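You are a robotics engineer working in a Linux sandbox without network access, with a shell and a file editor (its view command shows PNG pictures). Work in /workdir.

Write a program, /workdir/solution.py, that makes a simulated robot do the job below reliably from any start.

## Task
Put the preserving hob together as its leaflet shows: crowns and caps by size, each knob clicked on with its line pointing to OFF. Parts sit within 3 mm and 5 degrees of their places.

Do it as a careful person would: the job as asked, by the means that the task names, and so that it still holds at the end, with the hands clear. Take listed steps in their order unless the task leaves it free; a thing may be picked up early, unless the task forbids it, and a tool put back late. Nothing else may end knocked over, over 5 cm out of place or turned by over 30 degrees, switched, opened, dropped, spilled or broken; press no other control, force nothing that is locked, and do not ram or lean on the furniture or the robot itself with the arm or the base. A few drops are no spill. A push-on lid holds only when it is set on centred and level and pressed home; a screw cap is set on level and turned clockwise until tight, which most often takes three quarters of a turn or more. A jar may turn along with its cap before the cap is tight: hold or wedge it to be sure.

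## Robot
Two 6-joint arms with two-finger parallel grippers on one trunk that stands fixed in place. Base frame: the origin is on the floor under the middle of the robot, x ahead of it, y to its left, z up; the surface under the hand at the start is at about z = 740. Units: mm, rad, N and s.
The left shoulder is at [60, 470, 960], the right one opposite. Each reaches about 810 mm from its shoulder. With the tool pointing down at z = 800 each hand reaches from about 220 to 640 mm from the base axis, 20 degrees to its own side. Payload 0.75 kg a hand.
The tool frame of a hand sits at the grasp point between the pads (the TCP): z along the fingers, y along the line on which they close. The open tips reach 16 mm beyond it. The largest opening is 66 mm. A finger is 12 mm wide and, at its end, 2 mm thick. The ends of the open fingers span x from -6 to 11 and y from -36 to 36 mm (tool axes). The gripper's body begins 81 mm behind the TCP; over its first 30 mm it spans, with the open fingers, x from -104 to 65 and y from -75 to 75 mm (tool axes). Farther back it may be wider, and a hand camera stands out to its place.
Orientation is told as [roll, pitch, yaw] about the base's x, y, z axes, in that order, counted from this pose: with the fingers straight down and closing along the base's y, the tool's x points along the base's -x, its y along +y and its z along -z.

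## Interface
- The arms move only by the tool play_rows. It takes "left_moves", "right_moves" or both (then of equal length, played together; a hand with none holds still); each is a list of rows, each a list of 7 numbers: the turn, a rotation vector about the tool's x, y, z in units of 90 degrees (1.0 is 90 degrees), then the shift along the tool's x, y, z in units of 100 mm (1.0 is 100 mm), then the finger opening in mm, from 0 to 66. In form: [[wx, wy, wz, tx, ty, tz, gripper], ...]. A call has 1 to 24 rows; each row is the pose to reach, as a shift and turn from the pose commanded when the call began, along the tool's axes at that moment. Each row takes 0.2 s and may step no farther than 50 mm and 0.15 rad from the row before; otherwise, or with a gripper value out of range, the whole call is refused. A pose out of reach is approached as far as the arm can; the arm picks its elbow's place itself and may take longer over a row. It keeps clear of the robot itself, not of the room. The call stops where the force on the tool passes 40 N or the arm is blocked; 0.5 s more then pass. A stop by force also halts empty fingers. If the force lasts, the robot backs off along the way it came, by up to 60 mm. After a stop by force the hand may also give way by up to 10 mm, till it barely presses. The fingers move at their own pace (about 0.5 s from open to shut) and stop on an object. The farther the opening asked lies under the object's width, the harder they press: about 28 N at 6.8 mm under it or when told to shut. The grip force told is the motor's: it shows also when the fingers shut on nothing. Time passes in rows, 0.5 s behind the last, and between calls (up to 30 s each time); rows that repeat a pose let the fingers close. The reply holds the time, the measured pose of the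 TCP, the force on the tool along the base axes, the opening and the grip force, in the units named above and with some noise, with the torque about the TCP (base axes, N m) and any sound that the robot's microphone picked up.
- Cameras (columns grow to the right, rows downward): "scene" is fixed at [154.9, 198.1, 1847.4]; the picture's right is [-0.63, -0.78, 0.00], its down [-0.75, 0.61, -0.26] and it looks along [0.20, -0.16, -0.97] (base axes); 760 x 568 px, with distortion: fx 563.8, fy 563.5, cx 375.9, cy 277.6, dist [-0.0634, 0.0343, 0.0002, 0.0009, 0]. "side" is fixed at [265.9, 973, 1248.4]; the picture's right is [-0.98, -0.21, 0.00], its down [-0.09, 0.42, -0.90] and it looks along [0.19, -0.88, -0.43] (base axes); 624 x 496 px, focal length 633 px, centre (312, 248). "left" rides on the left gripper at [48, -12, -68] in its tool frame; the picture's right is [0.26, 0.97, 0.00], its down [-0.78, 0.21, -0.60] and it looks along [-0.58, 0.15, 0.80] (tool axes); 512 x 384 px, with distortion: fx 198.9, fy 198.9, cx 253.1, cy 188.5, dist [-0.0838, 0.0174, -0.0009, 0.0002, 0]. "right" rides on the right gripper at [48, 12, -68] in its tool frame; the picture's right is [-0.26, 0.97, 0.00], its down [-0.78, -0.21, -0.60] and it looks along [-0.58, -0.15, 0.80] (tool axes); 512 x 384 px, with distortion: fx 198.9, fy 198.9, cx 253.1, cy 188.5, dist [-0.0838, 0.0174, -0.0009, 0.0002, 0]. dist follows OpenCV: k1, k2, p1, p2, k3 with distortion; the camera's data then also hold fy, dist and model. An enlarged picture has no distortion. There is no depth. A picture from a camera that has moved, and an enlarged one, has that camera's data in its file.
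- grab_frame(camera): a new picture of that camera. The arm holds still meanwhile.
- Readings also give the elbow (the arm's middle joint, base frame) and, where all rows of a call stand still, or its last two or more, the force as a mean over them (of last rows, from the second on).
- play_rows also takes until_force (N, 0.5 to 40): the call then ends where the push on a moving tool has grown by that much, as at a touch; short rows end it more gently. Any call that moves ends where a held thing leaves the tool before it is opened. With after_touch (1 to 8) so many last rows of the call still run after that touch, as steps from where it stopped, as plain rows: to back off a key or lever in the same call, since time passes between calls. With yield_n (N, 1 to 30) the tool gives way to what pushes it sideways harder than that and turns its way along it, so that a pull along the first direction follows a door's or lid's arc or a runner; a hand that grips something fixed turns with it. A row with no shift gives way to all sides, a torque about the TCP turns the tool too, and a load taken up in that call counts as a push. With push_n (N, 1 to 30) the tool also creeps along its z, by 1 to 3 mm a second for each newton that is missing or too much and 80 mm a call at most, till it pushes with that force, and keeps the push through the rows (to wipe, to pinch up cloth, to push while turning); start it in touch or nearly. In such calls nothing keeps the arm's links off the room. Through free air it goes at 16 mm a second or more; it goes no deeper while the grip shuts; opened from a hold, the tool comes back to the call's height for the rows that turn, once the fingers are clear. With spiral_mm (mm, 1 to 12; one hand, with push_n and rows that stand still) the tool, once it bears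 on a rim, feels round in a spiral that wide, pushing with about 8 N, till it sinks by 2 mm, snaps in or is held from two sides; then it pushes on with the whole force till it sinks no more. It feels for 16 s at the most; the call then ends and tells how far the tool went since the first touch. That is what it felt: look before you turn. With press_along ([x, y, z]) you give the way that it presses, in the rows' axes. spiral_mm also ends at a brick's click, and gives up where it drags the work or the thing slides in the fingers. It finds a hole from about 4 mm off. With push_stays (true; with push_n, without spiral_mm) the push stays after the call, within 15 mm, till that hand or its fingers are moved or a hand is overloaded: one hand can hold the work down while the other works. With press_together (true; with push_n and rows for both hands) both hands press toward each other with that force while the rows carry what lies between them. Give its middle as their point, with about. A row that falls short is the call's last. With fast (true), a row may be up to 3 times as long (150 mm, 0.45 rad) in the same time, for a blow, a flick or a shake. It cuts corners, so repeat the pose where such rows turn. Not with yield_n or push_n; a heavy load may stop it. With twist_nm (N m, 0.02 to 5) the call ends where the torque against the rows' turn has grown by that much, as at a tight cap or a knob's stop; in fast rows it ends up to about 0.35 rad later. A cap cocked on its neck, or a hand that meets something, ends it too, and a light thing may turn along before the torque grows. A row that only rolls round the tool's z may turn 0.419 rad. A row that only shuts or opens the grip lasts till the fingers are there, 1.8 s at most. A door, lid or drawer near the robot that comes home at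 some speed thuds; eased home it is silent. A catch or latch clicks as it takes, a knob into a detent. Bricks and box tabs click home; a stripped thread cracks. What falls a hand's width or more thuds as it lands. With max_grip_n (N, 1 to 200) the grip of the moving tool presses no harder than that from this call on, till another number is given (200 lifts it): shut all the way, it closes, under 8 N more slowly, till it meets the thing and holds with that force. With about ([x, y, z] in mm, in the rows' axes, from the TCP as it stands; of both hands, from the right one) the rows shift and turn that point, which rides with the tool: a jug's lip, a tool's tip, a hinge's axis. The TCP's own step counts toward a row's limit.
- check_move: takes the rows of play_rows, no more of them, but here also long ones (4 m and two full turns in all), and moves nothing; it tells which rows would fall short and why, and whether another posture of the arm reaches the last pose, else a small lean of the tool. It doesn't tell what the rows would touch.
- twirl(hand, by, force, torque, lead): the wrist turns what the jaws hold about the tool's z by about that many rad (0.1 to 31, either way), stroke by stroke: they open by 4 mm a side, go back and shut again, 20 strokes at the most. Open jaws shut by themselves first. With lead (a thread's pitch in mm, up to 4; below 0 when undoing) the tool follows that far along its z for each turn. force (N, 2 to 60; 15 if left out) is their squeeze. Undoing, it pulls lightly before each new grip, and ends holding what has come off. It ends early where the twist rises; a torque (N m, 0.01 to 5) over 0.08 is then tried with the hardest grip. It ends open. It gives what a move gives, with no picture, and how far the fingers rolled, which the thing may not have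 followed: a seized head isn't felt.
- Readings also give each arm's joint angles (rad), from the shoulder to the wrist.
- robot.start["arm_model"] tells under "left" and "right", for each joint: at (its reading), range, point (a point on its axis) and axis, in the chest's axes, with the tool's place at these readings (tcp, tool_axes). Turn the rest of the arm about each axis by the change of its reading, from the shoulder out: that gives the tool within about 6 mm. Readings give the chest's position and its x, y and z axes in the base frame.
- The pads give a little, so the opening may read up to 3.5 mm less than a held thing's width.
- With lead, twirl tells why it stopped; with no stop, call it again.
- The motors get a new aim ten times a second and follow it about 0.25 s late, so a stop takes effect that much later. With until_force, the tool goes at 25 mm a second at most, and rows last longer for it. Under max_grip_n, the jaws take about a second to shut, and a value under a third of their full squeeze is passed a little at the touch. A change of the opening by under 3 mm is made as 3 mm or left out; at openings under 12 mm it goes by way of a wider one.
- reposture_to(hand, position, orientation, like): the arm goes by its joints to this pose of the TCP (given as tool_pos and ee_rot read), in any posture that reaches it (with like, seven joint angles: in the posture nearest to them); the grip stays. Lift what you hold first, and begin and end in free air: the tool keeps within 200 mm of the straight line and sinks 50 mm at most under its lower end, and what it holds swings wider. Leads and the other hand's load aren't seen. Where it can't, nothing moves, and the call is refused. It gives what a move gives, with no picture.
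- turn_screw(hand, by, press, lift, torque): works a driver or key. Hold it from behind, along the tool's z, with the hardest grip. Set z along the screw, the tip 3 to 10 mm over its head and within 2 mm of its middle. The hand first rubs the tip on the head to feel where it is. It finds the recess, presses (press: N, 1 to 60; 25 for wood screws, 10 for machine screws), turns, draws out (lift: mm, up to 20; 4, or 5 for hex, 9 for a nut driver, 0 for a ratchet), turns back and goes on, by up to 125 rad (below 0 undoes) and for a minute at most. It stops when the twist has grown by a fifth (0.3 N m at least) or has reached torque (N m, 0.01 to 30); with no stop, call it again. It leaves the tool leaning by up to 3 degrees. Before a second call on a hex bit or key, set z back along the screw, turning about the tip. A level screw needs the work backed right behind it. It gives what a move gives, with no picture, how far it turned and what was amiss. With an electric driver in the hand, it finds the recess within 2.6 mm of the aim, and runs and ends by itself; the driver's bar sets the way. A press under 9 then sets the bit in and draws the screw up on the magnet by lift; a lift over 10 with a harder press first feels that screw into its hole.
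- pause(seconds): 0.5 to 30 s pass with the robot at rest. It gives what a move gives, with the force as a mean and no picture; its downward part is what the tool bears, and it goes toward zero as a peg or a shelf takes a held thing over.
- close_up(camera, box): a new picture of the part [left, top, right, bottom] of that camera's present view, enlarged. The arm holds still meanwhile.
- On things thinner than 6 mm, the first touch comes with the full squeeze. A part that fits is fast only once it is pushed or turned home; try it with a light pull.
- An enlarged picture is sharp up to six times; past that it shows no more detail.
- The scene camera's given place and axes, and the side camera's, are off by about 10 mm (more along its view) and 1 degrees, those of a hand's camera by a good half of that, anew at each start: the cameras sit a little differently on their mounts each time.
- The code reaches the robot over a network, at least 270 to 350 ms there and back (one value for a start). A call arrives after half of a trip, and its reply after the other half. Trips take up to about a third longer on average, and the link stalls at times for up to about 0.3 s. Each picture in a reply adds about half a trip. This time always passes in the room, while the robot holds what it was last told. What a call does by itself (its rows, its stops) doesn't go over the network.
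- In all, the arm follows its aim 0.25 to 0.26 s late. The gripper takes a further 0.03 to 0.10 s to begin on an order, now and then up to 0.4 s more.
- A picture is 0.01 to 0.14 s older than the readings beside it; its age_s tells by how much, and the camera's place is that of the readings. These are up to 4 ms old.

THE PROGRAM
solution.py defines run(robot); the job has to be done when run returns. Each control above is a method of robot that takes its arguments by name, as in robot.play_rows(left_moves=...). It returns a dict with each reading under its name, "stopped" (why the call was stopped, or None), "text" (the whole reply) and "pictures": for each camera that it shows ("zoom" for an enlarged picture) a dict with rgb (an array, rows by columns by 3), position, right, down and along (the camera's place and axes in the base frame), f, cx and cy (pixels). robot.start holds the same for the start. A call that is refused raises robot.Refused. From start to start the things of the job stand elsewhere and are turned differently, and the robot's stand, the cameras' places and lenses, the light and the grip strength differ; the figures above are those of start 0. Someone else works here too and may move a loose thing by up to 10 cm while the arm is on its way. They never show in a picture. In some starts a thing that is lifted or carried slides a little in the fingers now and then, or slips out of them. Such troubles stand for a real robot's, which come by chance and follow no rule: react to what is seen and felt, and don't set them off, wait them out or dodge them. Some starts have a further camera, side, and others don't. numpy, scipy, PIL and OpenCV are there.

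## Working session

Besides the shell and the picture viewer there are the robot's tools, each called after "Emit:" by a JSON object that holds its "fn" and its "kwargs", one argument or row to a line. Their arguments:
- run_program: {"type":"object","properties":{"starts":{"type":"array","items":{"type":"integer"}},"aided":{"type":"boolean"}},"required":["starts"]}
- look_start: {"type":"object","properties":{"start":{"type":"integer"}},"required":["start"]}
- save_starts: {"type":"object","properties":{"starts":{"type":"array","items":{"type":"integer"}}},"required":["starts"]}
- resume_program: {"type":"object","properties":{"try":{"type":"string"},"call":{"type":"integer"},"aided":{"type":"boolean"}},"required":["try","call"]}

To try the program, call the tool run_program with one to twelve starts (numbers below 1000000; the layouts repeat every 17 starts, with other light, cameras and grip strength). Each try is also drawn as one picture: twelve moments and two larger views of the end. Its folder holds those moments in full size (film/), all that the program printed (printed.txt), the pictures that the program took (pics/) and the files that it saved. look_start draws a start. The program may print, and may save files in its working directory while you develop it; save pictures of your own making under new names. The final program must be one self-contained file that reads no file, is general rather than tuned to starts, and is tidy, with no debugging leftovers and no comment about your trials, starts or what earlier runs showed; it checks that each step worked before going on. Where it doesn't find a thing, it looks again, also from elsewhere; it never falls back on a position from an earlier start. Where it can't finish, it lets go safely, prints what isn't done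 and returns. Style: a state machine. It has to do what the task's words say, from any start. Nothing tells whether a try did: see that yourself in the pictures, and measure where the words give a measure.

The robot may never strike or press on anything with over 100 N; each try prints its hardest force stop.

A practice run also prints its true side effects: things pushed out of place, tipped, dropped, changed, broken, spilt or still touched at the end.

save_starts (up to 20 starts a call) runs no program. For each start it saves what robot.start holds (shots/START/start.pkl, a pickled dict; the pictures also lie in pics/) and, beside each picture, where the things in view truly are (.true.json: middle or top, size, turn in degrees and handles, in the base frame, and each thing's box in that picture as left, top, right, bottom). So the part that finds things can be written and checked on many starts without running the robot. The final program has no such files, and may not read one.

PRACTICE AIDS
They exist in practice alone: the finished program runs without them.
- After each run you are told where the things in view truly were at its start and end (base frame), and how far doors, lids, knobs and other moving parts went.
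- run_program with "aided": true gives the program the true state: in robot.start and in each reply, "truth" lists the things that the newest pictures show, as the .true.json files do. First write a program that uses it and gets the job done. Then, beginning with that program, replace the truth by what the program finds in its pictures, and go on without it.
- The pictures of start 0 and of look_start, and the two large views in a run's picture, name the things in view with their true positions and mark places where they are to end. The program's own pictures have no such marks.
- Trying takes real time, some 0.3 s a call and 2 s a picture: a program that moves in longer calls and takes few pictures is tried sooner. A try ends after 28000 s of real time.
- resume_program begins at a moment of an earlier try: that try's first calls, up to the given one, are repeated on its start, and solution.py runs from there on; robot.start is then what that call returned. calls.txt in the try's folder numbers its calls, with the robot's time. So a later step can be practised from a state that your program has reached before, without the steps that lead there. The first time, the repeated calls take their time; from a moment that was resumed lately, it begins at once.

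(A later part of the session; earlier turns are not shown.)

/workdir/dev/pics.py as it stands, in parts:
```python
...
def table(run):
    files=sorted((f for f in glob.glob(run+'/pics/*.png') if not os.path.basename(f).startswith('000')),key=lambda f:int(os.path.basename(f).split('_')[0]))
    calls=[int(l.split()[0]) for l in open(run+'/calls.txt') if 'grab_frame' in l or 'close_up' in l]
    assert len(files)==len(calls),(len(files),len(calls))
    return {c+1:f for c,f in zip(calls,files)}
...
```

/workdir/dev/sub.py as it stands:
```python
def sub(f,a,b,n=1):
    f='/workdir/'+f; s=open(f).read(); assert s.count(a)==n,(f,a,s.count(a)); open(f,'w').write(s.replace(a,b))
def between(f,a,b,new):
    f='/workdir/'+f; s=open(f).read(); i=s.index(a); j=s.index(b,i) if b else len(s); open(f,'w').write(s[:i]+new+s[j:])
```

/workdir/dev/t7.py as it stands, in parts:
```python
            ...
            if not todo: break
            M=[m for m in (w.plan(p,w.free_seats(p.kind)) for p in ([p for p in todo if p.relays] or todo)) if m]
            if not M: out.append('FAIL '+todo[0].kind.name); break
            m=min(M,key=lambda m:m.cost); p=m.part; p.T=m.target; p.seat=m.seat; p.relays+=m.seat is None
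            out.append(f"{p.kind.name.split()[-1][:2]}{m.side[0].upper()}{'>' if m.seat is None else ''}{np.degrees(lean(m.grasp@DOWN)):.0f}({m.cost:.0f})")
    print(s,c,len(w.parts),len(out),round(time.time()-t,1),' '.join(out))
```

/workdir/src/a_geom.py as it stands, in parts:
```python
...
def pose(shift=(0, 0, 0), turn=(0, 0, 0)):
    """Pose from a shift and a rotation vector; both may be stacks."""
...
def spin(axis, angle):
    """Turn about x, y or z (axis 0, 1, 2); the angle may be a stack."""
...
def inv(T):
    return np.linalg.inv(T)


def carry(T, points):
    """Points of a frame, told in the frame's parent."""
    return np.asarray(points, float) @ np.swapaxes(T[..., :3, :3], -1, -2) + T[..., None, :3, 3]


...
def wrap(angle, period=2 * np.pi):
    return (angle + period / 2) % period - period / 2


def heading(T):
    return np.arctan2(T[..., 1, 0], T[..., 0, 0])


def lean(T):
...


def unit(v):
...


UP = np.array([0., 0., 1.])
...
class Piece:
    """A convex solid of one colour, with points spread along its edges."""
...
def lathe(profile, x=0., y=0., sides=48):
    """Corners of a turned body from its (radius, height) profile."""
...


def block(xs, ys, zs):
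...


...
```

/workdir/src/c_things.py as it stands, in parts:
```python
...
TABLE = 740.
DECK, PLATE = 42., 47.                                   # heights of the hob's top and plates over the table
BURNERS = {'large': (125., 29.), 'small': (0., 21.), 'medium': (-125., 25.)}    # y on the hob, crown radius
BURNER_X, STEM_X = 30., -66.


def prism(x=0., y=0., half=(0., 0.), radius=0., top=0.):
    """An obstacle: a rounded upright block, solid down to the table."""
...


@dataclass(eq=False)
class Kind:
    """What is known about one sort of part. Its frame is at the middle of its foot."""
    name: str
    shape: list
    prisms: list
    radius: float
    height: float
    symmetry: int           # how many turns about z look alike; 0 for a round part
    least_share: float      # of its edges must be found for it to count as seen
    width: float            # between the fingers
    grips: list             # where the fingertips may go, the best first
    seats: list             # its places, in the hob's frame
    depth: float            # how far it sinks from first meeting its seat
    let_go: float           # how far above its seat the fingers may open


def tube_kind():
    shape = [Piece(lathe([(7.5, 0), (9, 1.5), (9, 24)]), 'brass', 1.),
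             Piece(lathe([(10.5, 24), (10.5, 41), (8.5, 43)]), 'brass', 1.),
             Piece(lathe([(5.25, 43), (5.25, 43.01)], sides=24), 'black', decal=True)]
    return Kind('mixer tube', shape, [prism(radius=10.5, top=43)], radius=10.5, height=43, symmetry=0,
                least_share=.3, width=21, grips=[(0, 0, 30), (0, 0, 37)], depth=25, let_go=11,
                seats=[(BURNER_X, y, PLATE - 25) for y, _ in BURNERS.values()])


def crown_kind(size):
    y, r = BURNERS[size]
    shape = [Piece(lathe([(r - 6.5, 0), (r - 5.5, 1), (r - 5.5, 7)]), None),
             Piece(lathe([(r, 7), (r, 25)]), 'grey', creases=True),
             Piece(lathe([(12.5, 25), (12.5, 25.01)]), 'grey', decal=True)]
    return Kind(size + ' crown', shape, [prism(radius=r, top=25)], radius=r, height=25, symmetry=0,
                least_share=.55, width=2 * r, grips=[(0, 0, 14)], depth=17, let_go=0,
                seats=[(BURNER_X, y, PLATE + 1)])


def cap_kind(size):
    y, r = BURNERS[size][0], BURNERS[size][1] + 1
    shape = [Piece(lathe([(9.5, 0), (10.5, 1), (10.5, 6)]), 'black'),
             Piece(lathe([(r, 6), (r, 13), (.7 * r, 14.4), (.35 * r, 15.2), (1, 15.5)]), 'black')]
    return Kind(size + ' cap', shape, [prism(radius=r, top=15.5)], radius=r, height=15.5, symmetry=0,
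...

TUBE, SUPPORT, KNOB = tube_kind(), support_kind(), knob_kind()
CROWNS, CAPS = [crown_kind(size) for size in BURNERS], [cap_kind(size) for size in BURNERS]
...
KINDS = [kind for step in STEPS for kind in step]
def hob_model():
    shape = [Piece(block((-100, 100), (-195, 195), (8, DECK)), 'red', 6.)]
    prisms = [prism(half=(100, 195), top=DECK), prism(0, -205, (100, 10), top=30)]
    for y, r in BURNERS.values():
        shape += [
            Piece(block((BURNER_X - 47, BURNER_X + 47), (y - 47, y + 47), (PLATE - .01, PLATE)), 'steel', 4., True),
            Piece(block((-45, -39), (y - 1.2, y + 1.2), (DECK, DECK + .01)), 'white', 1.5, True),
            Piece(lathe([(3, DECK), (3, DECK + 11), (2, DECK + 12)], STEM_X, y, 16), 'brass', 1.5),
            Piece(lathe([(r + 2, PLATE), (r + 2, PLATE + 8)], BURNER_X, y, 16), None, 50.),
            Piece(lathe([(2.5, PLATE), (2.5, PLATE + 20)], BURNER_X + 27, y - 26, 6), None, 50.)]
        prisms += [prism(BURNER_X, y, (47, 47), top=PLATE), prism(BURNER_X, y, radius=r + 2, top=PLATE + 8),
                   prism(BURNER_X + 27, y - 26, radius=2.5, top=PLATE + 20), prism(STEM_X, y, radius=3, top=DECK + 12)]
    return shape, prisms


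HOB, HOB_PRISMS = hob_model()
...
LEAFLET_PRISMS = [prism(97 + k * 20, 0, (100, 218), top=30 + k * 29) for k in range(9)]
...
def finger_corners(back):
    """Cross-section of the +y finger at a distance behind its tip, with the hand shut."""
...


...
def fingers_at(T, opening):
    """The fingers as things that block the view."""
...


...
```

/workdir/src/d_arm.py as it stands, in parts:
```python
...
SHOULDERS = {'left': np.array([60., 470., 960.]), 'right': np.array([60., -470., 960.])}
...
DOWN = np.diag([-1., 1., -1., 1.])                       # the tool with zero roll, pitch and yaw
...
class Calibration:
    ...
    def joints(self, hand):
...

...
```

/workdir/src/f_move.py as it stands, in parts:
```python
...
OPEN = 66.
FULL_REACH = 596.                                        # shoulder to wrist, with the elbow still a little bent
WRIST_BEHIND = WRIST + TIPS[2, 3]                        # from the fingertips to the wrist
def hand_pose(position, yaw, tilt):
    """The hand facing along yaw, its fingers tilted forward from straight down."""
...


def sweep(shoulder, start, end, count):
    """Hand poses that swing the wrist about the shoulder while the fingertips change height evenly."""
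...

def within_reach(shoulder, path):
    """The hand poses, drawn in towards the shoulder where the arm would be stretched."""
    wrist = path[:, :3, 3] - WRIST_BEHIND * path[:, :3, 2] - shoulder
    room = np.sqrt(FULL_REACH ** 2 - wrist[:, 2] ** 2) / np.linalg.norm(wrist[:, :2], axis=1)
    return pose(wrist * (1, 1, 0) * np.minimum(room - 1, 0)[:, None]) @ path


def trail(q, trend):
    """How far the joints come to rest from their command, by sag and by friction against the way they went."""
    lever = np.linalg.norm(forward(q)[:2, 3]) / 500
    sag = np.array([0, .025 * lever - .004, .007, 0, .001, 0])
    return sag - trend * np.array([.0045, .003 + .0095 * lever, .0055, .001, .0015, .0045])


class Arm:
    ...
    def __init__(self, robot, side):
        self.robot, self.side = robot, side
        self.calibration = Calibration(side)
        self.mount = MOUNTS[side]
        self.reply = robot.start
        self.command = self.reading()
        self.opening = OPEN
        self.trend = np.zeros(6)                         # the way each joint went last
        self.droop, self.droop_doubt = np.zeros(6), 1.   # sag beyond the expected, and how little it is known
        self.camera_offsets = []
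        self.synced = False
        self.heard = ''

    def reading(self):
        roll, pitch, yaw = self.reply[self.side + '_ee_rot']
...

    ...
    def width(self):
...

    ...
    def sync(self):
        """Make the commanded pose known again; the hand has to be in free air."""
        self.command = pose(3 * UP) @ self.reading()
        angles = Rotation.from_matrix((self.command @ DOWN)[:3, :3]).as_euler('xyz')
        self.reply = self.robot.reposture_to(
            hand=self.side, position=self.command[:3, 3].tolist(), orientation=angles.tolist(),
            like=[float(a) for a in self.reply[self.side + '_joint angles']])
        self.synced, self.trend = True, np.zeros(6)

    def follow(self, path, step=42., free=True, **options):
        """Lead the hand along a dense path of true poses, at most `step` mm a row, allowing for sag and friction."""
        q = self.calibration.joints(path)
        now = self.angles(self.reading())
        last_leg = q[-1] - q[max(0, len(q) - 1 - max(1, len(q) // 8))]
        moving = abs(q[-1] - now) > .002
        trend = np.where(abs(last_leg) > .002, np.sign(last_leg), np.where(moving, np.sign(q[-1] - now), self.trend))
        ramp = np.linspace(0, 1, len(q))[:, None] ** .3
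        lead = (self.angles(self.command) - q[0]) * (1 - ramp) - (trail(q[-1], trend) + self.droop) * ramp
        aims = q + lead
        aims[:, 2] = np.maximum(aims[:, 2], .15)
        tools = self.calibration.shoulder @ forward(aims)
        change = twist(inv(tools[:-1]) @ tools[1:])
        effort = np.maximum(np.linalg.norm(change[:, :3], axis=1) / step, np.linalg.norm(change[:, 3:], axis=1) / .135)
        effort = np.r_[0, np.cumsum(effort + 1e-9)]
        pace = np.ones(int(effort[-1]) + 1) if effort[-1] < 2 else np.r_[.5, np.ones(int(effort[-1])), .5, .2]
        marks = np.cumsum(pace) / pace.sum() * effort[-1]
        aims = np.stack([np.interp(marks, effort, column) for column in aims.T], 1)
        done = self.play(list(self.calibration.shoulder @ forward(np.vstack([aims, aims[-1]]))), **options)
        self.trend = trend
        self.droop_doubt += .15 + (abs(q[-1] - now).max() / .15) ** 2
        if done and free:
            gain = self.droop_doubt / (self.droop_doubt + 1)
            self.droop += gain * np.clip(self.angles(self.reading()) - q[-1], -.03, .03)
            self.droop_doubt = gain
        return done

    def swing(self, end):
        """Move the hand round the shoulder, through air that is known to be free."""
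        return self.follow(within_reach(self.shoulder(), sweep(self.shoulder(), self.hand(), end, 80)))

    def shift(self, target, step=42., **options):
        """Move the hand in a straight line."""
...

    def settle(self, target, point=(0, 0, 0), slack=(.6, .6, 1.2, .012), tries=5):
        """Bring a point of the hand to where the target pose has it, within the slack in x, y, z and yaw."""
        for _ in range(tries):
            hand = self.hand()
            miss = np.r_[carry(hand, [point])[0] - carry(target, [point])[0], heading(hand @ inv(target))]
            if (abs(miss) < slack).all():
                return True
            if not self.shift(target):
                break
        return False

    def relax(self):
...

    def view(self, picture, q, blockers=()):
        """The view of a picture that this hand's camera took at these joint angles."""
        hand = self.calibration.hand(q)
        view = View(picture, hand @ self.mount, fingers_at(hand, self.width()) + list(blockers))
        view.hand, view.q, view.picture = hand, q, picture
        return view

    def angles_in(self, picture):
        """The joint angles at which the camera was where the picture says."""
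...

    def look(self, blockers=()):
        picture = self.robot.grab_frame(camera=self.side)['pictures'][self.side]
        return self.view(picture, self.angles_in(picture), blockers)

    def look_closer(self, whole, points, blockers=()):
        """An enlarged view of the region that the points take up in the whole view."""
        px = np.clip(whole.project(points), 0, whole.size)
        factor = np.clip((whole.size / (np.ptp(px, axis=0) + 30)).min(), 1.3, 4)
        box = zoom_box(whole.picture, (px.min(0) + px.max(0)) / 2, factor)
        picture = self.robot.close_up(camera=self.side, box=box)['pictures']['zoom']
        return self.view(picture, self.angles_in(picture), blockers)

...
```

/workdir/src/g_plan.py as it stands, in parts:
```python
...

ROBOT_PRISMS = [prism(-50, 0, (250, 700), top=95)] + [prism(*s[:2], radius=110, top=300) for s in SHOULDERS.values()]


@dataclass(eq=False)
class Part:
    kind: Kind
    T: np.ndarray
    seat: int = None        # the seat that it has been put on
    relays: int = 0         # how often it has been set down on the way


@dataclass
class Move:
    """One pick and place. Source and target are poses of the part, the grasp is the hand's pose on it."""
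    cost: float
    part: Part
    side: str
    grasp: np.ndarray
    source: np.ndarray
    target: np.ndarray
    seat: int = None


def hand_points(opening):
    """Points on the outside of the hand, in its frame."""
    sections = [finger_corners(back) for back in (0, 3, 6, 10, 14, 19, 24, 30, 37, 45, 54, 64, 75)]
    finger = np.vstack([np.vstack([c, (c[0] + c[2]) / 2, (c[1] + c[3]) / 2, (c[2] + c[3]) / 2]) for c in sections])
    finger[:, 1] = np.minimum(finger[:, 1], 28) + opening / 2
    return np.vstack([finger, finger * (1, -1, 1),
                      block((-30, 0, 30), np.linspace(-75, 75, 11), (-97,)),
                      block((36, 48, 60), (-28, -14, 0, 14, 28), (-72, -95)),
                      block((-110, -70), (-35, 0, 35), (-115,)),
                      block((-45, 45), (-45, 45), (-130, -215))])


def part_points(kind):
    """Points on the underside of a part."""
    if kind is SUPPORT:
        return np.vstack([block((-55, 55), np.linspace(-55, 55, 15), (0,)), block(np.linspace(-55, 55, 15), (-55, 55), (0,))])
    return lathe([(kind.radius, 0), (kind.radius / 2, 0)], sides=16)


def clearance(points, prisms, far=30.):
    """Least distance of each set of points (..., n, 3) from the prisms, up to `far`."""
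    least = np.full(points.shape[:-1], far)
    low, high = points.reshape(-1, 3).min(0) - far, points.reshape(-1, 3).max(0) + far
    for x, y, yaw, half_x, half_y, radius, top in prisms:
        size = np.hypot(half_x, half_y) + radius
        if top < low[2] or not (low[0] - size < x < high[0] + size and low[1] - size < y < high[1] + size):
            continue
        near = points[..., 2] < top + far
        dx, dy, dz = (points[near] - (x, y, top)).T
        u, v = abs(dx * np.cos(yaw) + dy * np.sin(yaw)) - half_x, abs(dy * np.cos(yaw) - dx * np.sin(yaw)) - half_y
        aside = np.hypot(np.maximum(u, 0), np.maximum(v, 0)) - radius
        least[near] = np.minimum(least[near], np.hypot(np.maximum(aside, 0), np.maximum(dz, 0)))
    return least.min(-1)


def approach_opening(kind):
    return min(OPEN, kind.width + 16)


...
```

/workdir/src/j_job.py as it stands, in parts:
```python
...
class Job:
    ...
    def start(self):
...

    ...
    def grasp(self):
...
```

```bash
cd /workdir; cp -r src dev/src_012; cd dev; cat > e1.py <<'E'
from sub import *
f='src/c_things.py'
between(f,'@dataclass(eq=False)\nclass Kind','TUBE, SUPPORT, KNOB =','''@dataclass(eq=False)
class Grip:
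    """A place on a part where the fingers may hold it."""
    point: tuple            # midway between the two contacts
    width: float
    price: float = 0.       # how much worse it is than the best grip
    final: bool = True      # whether it will do for putting the part on its seat
    yaws: tuple = (0,)      # how the hand may face about the part's axis, in degrees
    tilts: tuple = TILTS    # and how it may be tilted from that axis


@dataclass(eq=False)
class Kind:
    """What is known about one sort of part. Its frame is at the middle of its foot."""
    name: str
    shape: list
    prisms: list
    radius: float
    height: float
    symmetry: int           # how many turns about z look alike; 0 for a round part
    least_share: float      # of its edges must be found from above for it to count as seen
    grips: list
    seats: list             # its places, in the hob's frame
    depth: float            # how far it sinks from first meeting its seat
    let_go: float           # how far above its seat the fingers may open


def tube_kind():
    shape = [Piece(lathe([(7.5, 0), (9, 1.5), (9, 24)]), 'brass', 1.),
             Piece(lathe([(10.5, 24), (10.5, 41), (8.5, 43)]), 'brass', 1.),
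             Piece(lathe([(5.25, 43), (5.25, 43.01)], sides=24), 'black', decal=True)]
    return Kind('mixer tube', shape, [prism(radius=10.5, top=43)], radius=10.5, height=43, symmetry=0,
                least_share=.3, grips=[Grip((0, 0, 33), 21), Grip((0, 0, 39), 21, price=2)], depth=25, let_go=11,
                seats=[(BURNER_X, y, PLATE - 25) for y, _ in BURNERS.values()])


def crown_kind(size):
    y, r = BURNERS[size]
    shape = [Piece(lathe([(r - 6.5, 0), (r - 5.5, 1), (r - 5.5, 7)]), None),
             Piece(lathe([(r, 7), (r, 25)]), 'grey', creases=True),
             Piece(lathe([(12.5, 25), (12.5, 25.01)]), 'grey', decal=True)]
    return Kind(size + ' crown', shape, [prism(radius=r, top=25)], radius=r, height=25, symmetry=0,
                least_share=.55, grips=[Grip((0, 0, 16.5), 2 * r)], depth=17, let_go=0,
                seats=[(BURNER_X, y, PLATE + 1)])


def cap_kind(size):
    y, r = BURNERS[size][0], BURNERS[size][1] + 1
    shape = [Piece(lathe([(9.5, 0), (10.5, 1), (10.5, 6)]), 'black'),
             Piece(lathe([(r, 6), (r, 13), (.7 * r, 14.4), (.35 * r, 15.2), (1, 15.5)]), 'black')]
    grips = [Grip((0, 0, 9.5), 2 * r), Grip((0, 0, 7.5), 2 * r, price=2, final=False, tilts=(130, 135, 140))]
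    return Kind(size + ' cap', shape, [prism(radius=r, top=15.5)], radius=r, height=15.5, symmetry=0,
                least_share=.65, grips=grips, depth=6, let_go=0, seats=[(BURNER_X, y, PLATE + 20)])


def support_kind():
    side = [block((48.2, 55), (-55, 55), (0, 8.3)), block((48.4, 54.5), (-3.3, 3.3), (8.3, 50.9)),
            block((18.3, 54.5), (-3.3, 3.3), (43.9, 50.9))]
    shape = [Piece(carry(spin(2, k * np.pi / 2), corners), 'black', 3.) for k in range(4) for corners in side]
    prisms = [p for s in (1, -1) for p in (
        prism(s * 36.5, 0, (18.5, 3.5), top=52), prism(0, s * 36.5, (3.5, 18.5), top=52),
        prism(s * 51.5, 0, (3.5, 55), top=8), prism(0, s * 51.5, (55, 3.5), top=8))]
    return Kind('pan support', shape, prisms, radius=78, height=52, symmetry=4,
                least_share=.65, grips=[Grip((-28, 0, 46.5), 7, tilts=SLANTS)], depth=5, let_go=0,
                seats=[(BURNER_X, y, DECK) for y, _ in BURNERS.values()])


def knob_kind():
    ridge = np.vstack([block((-17, 17), (-4, 4), (13, 25)), block((-15, 15), (-6, 6), (13, 25)),
                       block((-15, 15), (-4, 4), (27,))])
    shape = [Piece(lathe([(18, 0), (18, 13.5)]), 'black'), Piece(ridge, 'black'),
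             Piece(block((3.5, 15.5), (-1.25, 1.25), (27, 27.01)), 'white', .7, decal=True)]
    grips = [Grip((0, 0, 21), 12, yaws=(0, 180), tilts=tuple(tilt for tilt in TILTS if abs(tilt) <= 35)),
             Grip((0, 0, 8), 36, price=3, final=False, yaws=tuple(range(0, 360, 30)), tilts=(45, 90, 135))]
    return Kind('knob', shape, [prism(radius=18, top=13.5), prism(half=(17, 6), top=27)], radius=18, height=27,
                symmetry=1, least_share=.65, grips=grips, depth=12, let_go=1.5,
                seats=[(STEM_X, y, DECK + .3) for y, _ in BURNERS.values()])


''')
sub(f,'''BURNER_X, STEM_X = 30., -66.
''','''BURNER_X, STEM_X = 30., -66.
SLANTS = (0, 8, 16, 23, 29, 35, 40, 45, 50)              # tilts of the hand on an upright part, in degrees
TILTS = (*SLANTS, 70, 90, 110, 130, 135, 140, -8, -16, -23, -29, -35, -45, -135)
''')
sub(f,'''    for y, r in BURNERS.values():
        shape += [
            Piece(block((BURNER_X - 47, BURNER_X + 47), (y - 47, y + 47), (PLATE - .01, PLATE)), 'steel', 4., True),
''','''    for y, r in BURNERS.values():
        plate = (BURNER_X - 47, BURNER_X + 47), (y - 47, y + 47)
        shape += [
            Piece(block(*plate, (PLATE - .01, PLATE)), 'steel', 4., True),
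            Piece(block(*plate, (DECK, PLATE - .05)), None, 50.),
''')

f='src/f_move.py'
sub(f,"FULL_REACH = 596. ","FULL_REACH = 597. ")
between(f,'def within_reach','def trail','''def within_reach(shoulder, hands, point=(0, 0, 0)):
    """The hand poses, tilted about a point of the hand as far as it takes to keep the elbow bent."""
    pivot, wrist = np.moveaxis(carry(hands, [point, (0, 0, -WRIST_BEHIND)]), -2, 0)
    inward, back = shoulder - pivot, wrist - pivot
    a, b = np.linalg.norm(inward, axis=-1), np.linalg.norm(back, axis=-1)
    widest = np.arccos(np.clip((a * a + b * b - FULL_REACH ** 2) / (2 * a * b), -1, 1))
    excess = np.maximum(np.arccos(np.clip((inward * back).sum(-1) / (a * b), -1, 1)) - widest, 0)
    return pose(pivot, unit(np.cross(back, inward)) * excess[..., None]) @ pose(-pivot) @ hands


''')
sub(f,'''        self.heard = ''

''','''        self.heard = ''                                  # what the microphone has picked up

''')
sub(f,'''        self.command = pose(3 * UP) @ self.reading()
        angles = Rotation.from_matrix((self.command @ DOWN)[:3, :3]).as_euler('xyz')
        self.reply = self.robot.reposture_to(
            hand=self.side, position=self.command[:3, 3].tolist(), orientation=angles.tolist(),
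            like=[float(a) for a in self.reply[self.side + '_joint angles']])
        self.synced, self.trend = True, np.zeros(6)
''','''        tool = pose(3 * UP) @ self.reading()
        angles = Rotation.from_matrix((tool @ DOWN)[:3, :3]).as_euler('xyz')
        try:
            self.reply = self.robot.reposture_to(
                hand=self.side, position=tool[:3, 3].tolist(), orientation=angles.tolist(),
                like=[float(a) for a in self.reply[self.side + '_joint angles']])
        except self.robot.Refused:
            return
        self.synced = not self.reply['stopped']
        self.command, self.trend = tool if self.synced else self.reading(), np.zeros(6)
''')
sub(f,'''        """Lead the hand along a dense path of true poses, at most `step` mm a row, allowing for sag and friction."""
        q = self.calibration.joints(path)
''','''        """Lead the hand along a dense path of true poses, at most `step` mm a row, allowing for sag and friction.

        False if the move was stopped, or if it was to be free of contact and has not got there."""
        path = within_reach(self.shoulder(), path)
        q = self.calibration.joints(path)
''')
sub(f,'''        if done and free:
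            gain = self.droop_doubt / (self.droop_doubt + 1)
            self.droop += gain * np.clip(self.angles(self.reading()) - q[-1], -.03, .03)
''','''        if done and free:
            if np.linalg.norm(self.hand()[:3, 3] - path[-1, :3, 3]) > 22:
                return False
            gain = self.droop_doubt / (self.droop_doubt + 1)
            miss = np.clip(self.angles(self.reading()) - q[-1], -.03, .03)
            self.droop = np.clip(self.droop + gain * miss, -.04, .04)
''')
sub(f,"self.follow(within_reach(self.shoulder(), sweep(self.shoulder(), self.hand(), end, 80)))","self.follow(sweep(self.shoulder(), self.hand(), end, 80))")
sub(f,'''        for _ in range(tries):
            hand = self.hand()
            miss = np.r_[carry(hand, [point])[0] - carry(target, [point])[0], heading(hand @ inv(target))]
            if (abs(miss) < slack).all():
                return True
            if not self.shift(target):
                break
        return False
''','''        for _ in range(tries):
            hand = self.hand()
            miss = np.r_[carry(hand, [point])[0] - carry(target, [point])[0], heading(hand @ inv(target))]
            if (abs(miss) < slack).all():
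                break
            if not self.shift(target):
                return False
        return True
''')
sub(f,"def settle(self, target, point=(0, 0, 0), slack=(.6, .6, 1.2, .012), tries=5):","def settle(self, target, slack, tries, point=(0, 0, 0)):")
sub(f,'''"""Bring a point of the hand to where the target pose has it, within the slack in x, y, z and yaw."""''','''"""Bring a point of the hand near to where the target pose has it, by the slack in x, y, z and yaw."""''')
sub(f,'''    def view(self, picture, q, blockers=()):''','''    def clicked(self):
        """Whether something has been heard to snap on, and not to pop off since."""
        return max(self.heard.rfind('snap'), self.heard.rfind('click')) > self.heard.rfind('pop')

    def view(self, picture, q):''')
sub(f,"fingers_at(hand, self.width()) + list(blockers))","fingers_at(hand, self.width()))")
sub(f,"def look(self, blockers=()):","def look(self):")
sub(f,"self.angles_in(picture), blockers)","self.angles_in(picture))",2)
sub(f,"def look_closer(self, whole, points, blockers=()):","def look_closer(self, whole, points):")

f='src/g_plan.py'
between(f,'ROBOT_PRISMS','def clearance','''ROBOT_PRISMS = [prism(-50, 0, (250, 700), top=95)] + [prism(*s[:2], radius=110, top=300) for s in SHOULDERS.values()]
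TABLE_PRISM = (0, 0, 0, 2000, 2000, 0, TABLE)
WIDE, NARROW = 16., 9.                                   # how much wider than a part the fingers come and go


@dataclass(eq=False)
class Grasp:
    """The hand's pose on a part."""
    T: np.ndarray
    grip: Grip


@dataclass(eq=False)
class Part:
    kind: Kind
    T: np.ndarray
    seat: int = None        # the seat that it has been put on
    relays: int = 0         # how often it has been set down on the way
    move: 'Move' = None     # the move that put it on its seat


@dataclass(eq=False)
class Move:
    """One pick and place; source and target are poses of the part. Without a seat the target is on the table."""
    cost: float
    part: Part
    side: str
    grasp: Grasp
    source: np.ndarray
    target: np.ndarray
    seat: int = None

    def opening(self, spare):
        return min(OPEN, self.grasp.grip.width + spare)


def hand_model():
    """Points on the outside of the shut hand, and the way each moves as the hand opens."""
    sections = [finger_corners(back) for back in (0, 3, 6, 10, 14, 19, 24, 30, 37, 45, 54, 64, 75)]
    finger = np.vstack([np.vstack([c, (c[0] + c[2]) / 2, (c[1] + c[3]) / 2, (c[2] + c[3]) / 2]) for c in sections])
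    finger[:, 1] = np.minimum(finger[:, 1], 28)
    body = np.vstack([block((-30, 0, 30), np.linspace(-75, 75, 11), (-97,)),
                      block((36, 48, 60), (-28, -14, 0, 14, 28), (-72, -95)),
                      block((-110, -70), (-35, 0, 35), (-115,)),
                      block((-45, 45), (-45, 45), (-130, -215))])
    ways = np.repeat([(0, .5, 0), (0, -.5, 0), (0, 0, 0)], [len(finger), len(finger), len(body)], axis=0)
    return np.vstack([finger, finger * (1, -1, 1), body]), ways


HAND_POINTS, HAND_WAYS = hand_model()


def hand_points(opening):
    return HAND_POINTS + np.multiply.outer(opening, HAND_WAYS)


def part_points(kind):
    """Points on the outside of a part."""
    if kind is SUPPORT:
        side = np.vstack([block((55,), np.linspace(-55, 55, 15), (0,)), block((20, 55), (0,), (kind.height,))])
        return np.vstack(carry(turns(4), side))
    return lathe([(kind.radius, 0), (kind.radius / 2, 0), (kind.radius, kind.height)], sides=16)


def top_of(kind, T):
    return carry(T, part_points(kind))[:, 2].max()


''')
between(f,'def approach_opening',None,'''def grasps_on(kind):
    """The ways to hold a part; the fingertips reach a little past the contacts."""
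    return [Grasp(hand_pose(grip.point, np.radians(yaw), np.radians(tilt)) @ pose(3 * UP), grip)
            for grip in kind.grips for yaw in grip.yaws for tilt in grip.tilts]


def turns(symmetry):
    """The turns about z that leave a part as it was."""
    count = symmetry or 24
    return spin(2, np.arange(count) * 2 * np.pi / count)


def obstacle(part):
    """The prisms that a part takes up, and their frame."""
    if lean(part.T) < .15:
        return part.kind.prisms, part.T
    points = carry(part.T, part_points(part.kind))
    middle = points.mean(0) * (1, 1, 0)
    return [prism(radius=np.linalg.norm((points - middle)[:, :2], axis=1).max(), top=points[:, 2].max())], pose(middle)


def apart(a, b):
    """The level distance between two poses."""
    return np.linalg.norm(a[..., :2, 3] - b[..., :2, 3], axis=-1)


class World:
    """The hob, the parts, and the moves that the arms can make among them."""

    def __init__(self, arms, hob, leaflet, front):
        self.arms, self.hob, self.leaflet, self.front = arms, hob, leaflet, front
        self.parts = []
        self.phantoms = []      # parts that were looked for from near by and were not there

    def seat_pose(self, kind, seat):
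        return self.hob @ pose(kind.seats[seat])

    def free_seats(self, kind):
        taken = [part.seat for part in self.parts if part.kind is kind]
        return [seat for seat in range(len(kind.seats)) if seat not in taken]

    def loose(self):
        return [part for part in self.parts if part.seat is None]

    def missing(self):
        """The kinds of which not all parts are known."""
        return [kind for kind in KINDS if sum(part.kind is kind for part in self.parts) < len(kind.seats)]

    def over_hob(self, T):
        return (abs((inv(self.hob) @ T)[:2, 3]) < (100, 195)).all()

    def admit(self, parts):
        """Add the parts, the first ones first, as far as they are missing and their place is not taken."""
        for part in parts:
            others = self.loose() + [other for other in self.phantoms if other.kind is part.kind]
            if part.kind in self.missing() and all(apart(part.T, other.T) > 20 for other in others):
                self.parts.append(part)

    def prisms(self, without=None):
        """All obstacles, the table first."""
        groups = [(ROBOT_PRISMS, pose(TABLE * UP)), (HOB_PRISMS, self.hob), (LEAFLET_PRISMS, self.leaflet)]
        groups += [obstacle(part) for part in self.parts if part is not without]
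        return np.array([TABLE_PRISM] + [
            (*carry(T, [(x, y, 0)])[0, :2], heading(T), half_x, half_y, radius, T[2, 3] + top)
            for prisms, T in groups for x, y, half_x, half_y, radius, top in prisms])

    def things(self, near, without=None):
        """The parts about a pose, as things that block the view."""
        return [(part.kind.shape, part.T) for part in self.parts if part is not without and apart(part.T, near) < 260]

    def blockers(self, near, without=None):
        return self.things(near, without) + [(HOB, self.hob)]

    def strain(self, side, hands, rise):
        """How awkward each of the hand poses is for the arm; infinite if it cannot take it and rise from it."""
        calibration = self.arms[side].calibration
        _, _, elbow, forearm, pitch, roll = np.moveaxis(calibration.joints(hands), -1, 0)
        raised = calibration.joints(pose(rise * UP) @ hands)[..., 2]
        able = ((elbow > .45) & (raised > .33) & (elbow < 2.3) & (abs(forearm) < 1.7)
                & (pitch > .35) & (pitch < 2.05) & (abs(roll) < 2.85))
        strain = ((lean(hands @ DOWN) / .55) ** 2 + .12 * roll ** 2 + .3 * forearm ** 2
                  + 25 * np.maximum(.75 - elbow, 0) ** 2 + 3 * np.maximum(.7 - pitch, 0))
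        return np.where(able, strain, np.inf)

    def options(self, side, kind, poses, grasps, prisms, spare):
        """For each grasp, the least cost of having it on the part at one of these poses, and that pose."""
        hands = poses[None] @ np.array([grasp.T for grasp in grasps])[:, None]
        cost = np.where((lean(hands @ DOWN) < .92) & (abs(hands[..., 2, 1]) < .22), 0., np.inf)
        able = np.isfinite(cost)
        if able.any():
            cost[able] = self.strain(side, hands[able], 60 if kind is SUPPORT else 35)
        able = np.isfinite(cost)
        if able.any():
            openings = np.minimum([grasp.grip.width + spare for grasp in grasps], OPEN)[able.nonzero()[0]]
            room = clearance(carry(hands[able], hand_points(openings)), prisms)
            cost[able] += np.where(room > 1.5, 4 * np.exp(-room / 3.5), np.inf)
        return cost.min(1) + [grasp.grip.price / 2 for grasp in grasps], poses[cost.argmin(1)]

    def seatings(self, kind, seats, grasps, prisms):
        """The options for each arm at each seat."""
        barred = np.array([0 if grasp.grip.final else np.inf for grasp in grasps])
        raised, found = pose(kind.let_go * UP), {}
        for side in self.arms:
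            for seat in seats:
                poses = raised @ self.seat_pose(kind, seat) @ turns(kind.symmetry)
                costs, best = self.options(side, kind, poses, grasps, prisms, NARROW)
                found[side, seat] = costs + barred, inv(raised) @ best
        return found

    def spots(self, kind, lying, prisms):
        """Free poses on the table between the arms where a part can be set down, with their costs."""
        rest = pose((-kind.height / 2, 0, kind.radius)) @ spin(1, np.pi / 2) if lying else np.eye(4)
        yaws = np.radians(np.arange(0, 90, 15) if kind is SUPPORT else np.arange(0, 360, 30))
        yaws = yaws if lying or kind.symmetry else yaws[:1]
        places = block(np.arange(-self.front, -100., 12.), np.arange(-420., 421., 12.), (0,))
        poses = (self.hob @ pose(places)[:, None] @ spin(2, yaws)).reshape(-1, 4, 4)
        poses = poses[abs(poses[:, 1, 3]) < 230]
        inside = block(*[np.linspace(-.5, .5, 5) * kind.radius] * 2, (0,))
        points = carry(poses @ rest, np.vstack([part_points(kind), inside]))
        edge = carry(inv(self.hob), points)[..., 0].min(1) + self.front
        room = np.minimum(clearance(points, prisms[1:], 45.), edge - (0 if kind is SUPPORT else 30 if lying else 15))
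        poses, room = poses[room > 6], room[room > 6]
        cost = 3 * np.exp(-room / 12)
        reach = np.max([apart(poses, pose(shoulder)) for shoulder in SHOULDERS.values()], axis=0)
        chosen = []
        for i in np.argsort(cost + np.maximum(reach - 540, 0) / 100):
            turned = abs(wrap(heading(poses[i]) - heading(poses[chosen])))
            if ((apart(poses[i], poses[chosen]) > 45) | (turned > .2)).all():
                chosen.append(i)
                if len(chosen) == (48 if len(yaws) > 1 else 10):
                    break
        return zip(poses[chosen] @ rest, cost[chosen])

    def plan(self, part, holding=None, direct=True):
        """The best next move that brings a part to a free seat, directly or by way of the table; None if none does.

        With `holding`, the part is in the hand already, as that move has it."""
        kind, prisms, every = part.kind, self.prisms(part), grasps_on(part.kind)
        seats = self.free_seats(kind) or [part.seat]
        ends = self.seatings(kind, seats, every, prisms)
        if holding:
            grasps, picks = [holding.grasp], {holding.side: (np.zeros(1), holding.source[None])}
        else:
            grasps, poses = every, part.T @ turns(kind.symmetry)
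            picks = {side: self.options(side, kind, poses, every, prisms, WIDE) for side in self.arms}

        def leg(side, end, seat=None, extra=0.):
            costs = picks[side][0] + end[0] + extra
            g = costs.argmin()
            return Move(costs[g], part, side, grasps[g], picks[side][1][g], end[1][g], seat)

        firsts = self.seatings(kind, seats, grasps, prisms) if holding else ends
        moves = [leg(side, end, seat) for (side, seat), end in firsts.items() if direct and side in picks]
        toll = 2.5 + 6 * part.relays
        for lying in (False, True)[:1 + (lean(part.T) > 1 and kind is not SUPPORT)]:
            if min((move.cost for move in moves), default=np.inf) < toll + 1:
                break
            for spot, cost in self.spots(kind, lying, prisms):
                poses = spot @ turns(0 if lying else kind.symmetry)
                there = {side: self.options(side, kind, poses, every, prisms, WIDE) for side in self.arms}
                onward = min((there[side][0] + end[0]).min() for (side, _), end in ends.items())
                onward = min(onward, 40) if lying and lean(part.T) > 1.9 else onward
                for side in picks:
                    end = self.options(side, kind, poses, grasps, prisms, WIDE) if holding else there[side]
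                    moves.append(leg(side, end, extra=toll + cost + onward))
        return min((move for move in moves if np.isfinite(move.cost)), key=lambda move: move.cost, default=None)

    def route(self, side, start, end, points, prisms, margin):
        """The lowest way from over the start to over the end on which the points pass clear of everything."""
        shoulder = self.arms[side].shoulder()
        for z in max(start[2, 3], end[2, 3]) + np.arange(0., 170., 10.):
            path = within_reach(shoulder, sweep(shoulder, *(pose((z - T[2, 3]) * UP) @ T for T in (start, end)), 60))
            if clearance(carry(path, points), prisms, margin + 1).min() > margin:
                break
        return path
''')
E
python3 e1.py && sed -i 's/w.plan(p,w.free_seats(p.kind))/w.plan(p)/; s/lean(m.grasp@DOWN)):.0f}({m.cost:.0f})/lean(m.grasp.T@DOWN)):.0f}({m.cost:.0f}|{min(w.arms[m.side].calibration.joints(np.array([m.source,m.target])@m.grasp.T)[:,2])*100:.0f})/' t7.py && python3 t7.py
```

```text
0 [503.  60.] 15 21 15.8 tuL0(0|81) tuR16(1|71) tuL16(1|67) crR16(2|64) crR>8(4|67) crL0(1|71) crR>0(4|104) crL16(2|67) caR16(3|69) caR>0(6|103) caL0(2|71) caR>8(7|86) caL16(2|66) suL16(2|69) suL0(2|96) suL>0(6|169) suR23(3|69) knR0(0|80) knL0(1|128) knR>8(3|82) knL0(0|77)
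1 [503.  10.] 15 19 11.4 tuL8(1|72) tuL23(3|58) tuL>8(4|104) tuR8(1|72) crR8(1|70) crR29(3|65) crR>29(6|70) crL8(1|82) caR8(2|70) caR29(5|64) caR>16(8|77) caL8(2|81) suL0(2|74) suL29(3|61) suL>0(5|151) suR16(2|88) knL0(0|84) knR0(0|106) knR16(2|59)
2 [553.  10.] 15 19 15.1 tuL16(1|72) tuR29(3|59) tuL35(5|63) crR23(3|80) crR>16(5|83) crL16(2|72) crR40(6|63) caR16(3|59) caR40(7|63) caR>16(8|83) caL16(3|70) suL16(2|81) suL>0(5|126) suR16(2|70) suL40(6|52) knR0(0|78) knR>0(3|73) knL0(0|70) knR29(4|57)
3 [553.  60.] 15 21 11.0 tuL8(1|68) tuL29(3|74) tuL>8(5|85) tuR29(2|76) crR29(3|68) crR>8(7|66) crL29(3|73) crR>29(7|61) crL8(1|68) caR29(4|75) caR>0(8|130) caL29(4|72) caR>0(8|130) caL23(3|75) suL8(2|80) suL29(3|67) suR45(7|62) knL0(0|106) knR8(1|67) knR>0(4|72) knL8(1|63)
4 [503.  10.] 15 18 11.4 tuL8(1|83) tuR8(1|72) tuL23(3|58) crR8(1|70) crR29(4|65) crR>16(4|77) crL8(1|82) caR8(2|70) caR29(5|64) caR>0(7|112) caL8(2|81) suL0(2|74) suL29(4|61) suL>0(5|151) suR16(2|88) knR0(0|76) knL16(1|73) knR16(2|62)
5 [503.  60.] 15 21 11.2 tuL0(1|81) tuL16(2|67) tuL>8(4|87) tuR16(1|71) crR16(2|64) crR>0(4|133) crL16(2|67) crR>16(6|64) crL0(1|80) caR16(3|69) caR>8(7|126) caL16(2|66) caR>0(8|143) caL23(3|78) suL0(2|96) suL16(2|69) suL>16(7|68) suR16(2|72) knL0(0|121) knR0(1|80) knL0(1|80)
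6 [503. -40.] 15 21 13.0 tuL16(1|82) tuL>0(3|121) tuR8(1|90) tuL>0(4|127) tuR23(2|78) crR0(1|71) crR23(2|76) crR>0(5|95) crL16(1|77) caR0(2|69) caR23(4|72) caR>8(7|122) caL16(3|77) suL8(2|65) suL>0(5|146) suR8(2|76) suL>16(7|62) suR23(2|71) knR0(0|126) knL0(1|82) knR8(1|83)
7 [553.  10.] 15 20 15.1 tuL16(1|72) tuL>0(4|124) tuR23(2|74) tuL35(6|61) crR16(2|56) crR>16(5|80) crL16(2|72) crR40(7|52) caR16(3|59) caR40(7|63) caR>16(8|65) caL16(3|70) suL16(3|81) suL>0(5|131) suR16(2|70) suL45(7|54) knR0(0|73) knR>0(3|73) knL0(0|70) knR29(3|60)
8 [503. 110.] 15 18 11.4 tuL0(0|99) tuL8(1|69) tuL29(4|62) crR29(3|68) crR>8(4|89) crL8(1|69) crR>16(5|67) crL0(1|68) caL23(4|61) caR23(4|60) caR>8(6|93) caL8(2|67) suL8(1|80) suL0(2|113) suL35(6|55) knL0(0|99) knL0(0|104) knL23(2|71)
9 [503.  10.] 15 19 12.9 tuL8(1|83) tuL23(3|58) tuL>0(3|90) tuR8(1|72) crR8(1|70) crR29(4|65) crR>0(4|77) crL8(1|82) caR8(2|70) caR29(5|65) caR>0(7|76) caL8(2|81) suL0(2|74) suL29(3|61) suL>0(6|169) suR23(3|70) knR8(0|85) knL8(1|77) knR16(2|59)
10 [553. 110.] 15 19 12.2 tuL8(1|88) tuL23(2|82) tuL40(6|60) crR>8(5|69) crL8(1|87) crR35(5|62) crR>8(6|70) crL23(2|81) caR35(6|64) caR>0(7|84) caL8(2|86) caR>0(7|69) caL23(3|81) suL0(2|76) suL16(2|66) suL50(10|47) knL0(1|124) knL0(1|78) knR23(3|66)
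11 [553. 110.] 15 19 12.9 tuL8(1|88) tuL23(2|82) tuL40(6|60) crR35(5|62) crR>16(6|85) crL23(2|81) crR>29(8|53) crL16(1|80) caR35(6|64) caR>0(7|108) caL16(3|80) caR>0(7|101) caL23(3|81) suL0(2|81) suL16(2|66) suL50(9|47) knL0(0|111) knL8(0|90) knR23(2|69)
12 [553.  10.] 15 19 14.0 tuL16(1|72) tuL>0(4|123) tuR23(2|84) tuL35(5|63) crR23(2|80) crR40(6|63) crR>8(6|67) crL23(2|66) caR16(3|59) caR40(7|63) caR>0(8|136) caL23(4|66) suL16(2|81) suL>0(6|128) suR23(3|66) suL40(6|52) knR0(0|78) knL0(1|86) knL23(2|61)
13 [503.  60.] 15 20 13.0 tuL0(0|81) tuL16(2|67) tuL40(8|59) crR16(2|64) crR>0(5|78) crL16(2|67) crR>16(5|74) crL0(1|76) caR16(3|69) caR>0(6|107) caL0(2|76) caR>0(7|107) caL16(2|66) suL0(2|96) suL23(2|70) suL>29(9|60) suR16(2|72) knL0(0|132) knR0(1|83) knL0(1|80)
14 [553.  10.] 15 18 14.8 tuL16(1|72) tuR16(2|61) tuL35(4|62) crR23(3|80) crR>8(4|84) crL16(1|72) crR40(6|63) caR16(3|59) caR40(7|63) caR>8(7|84) caL16(3|70) suL16(2|81) suL>0(5|93) suR16(2|70) suL40(6|52) knR0(0|78) knL0(1|91) knR29(4|60)
15 [553.  10.] 15 19 14.1 tuL16(1|72) tuR23(2|84) tuR40(6|63) crR23(3|80) crR>16(5|83) crL16(2|72) crR40(5|63) caR16(3|59) caR40(7|63) caR>0(8|66) caL16(3|70) suL16(2|81) suL>0(5|131) suR16(2|70) suL40(6|52) knL0(0|88) knR0(0|78) knR>0(5|104) knL23(2|61)
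16 [503. -40.] 15 19 11.2 tuR0(1|71) tuL16(1|82) tuR23(2|78) crR0(1|71) crR23(2|76) crR>0(4|74) crL16(2|81) caR0(2|69) caR23(4|72) caR>0(7|74) caL16(3|80) suL8(2|65) suL>0(5|128) suR8(2|76) suL>0(5|164) suR23(2|71) knL8(1|67) knR0(1|128) knR8(1|83)
```

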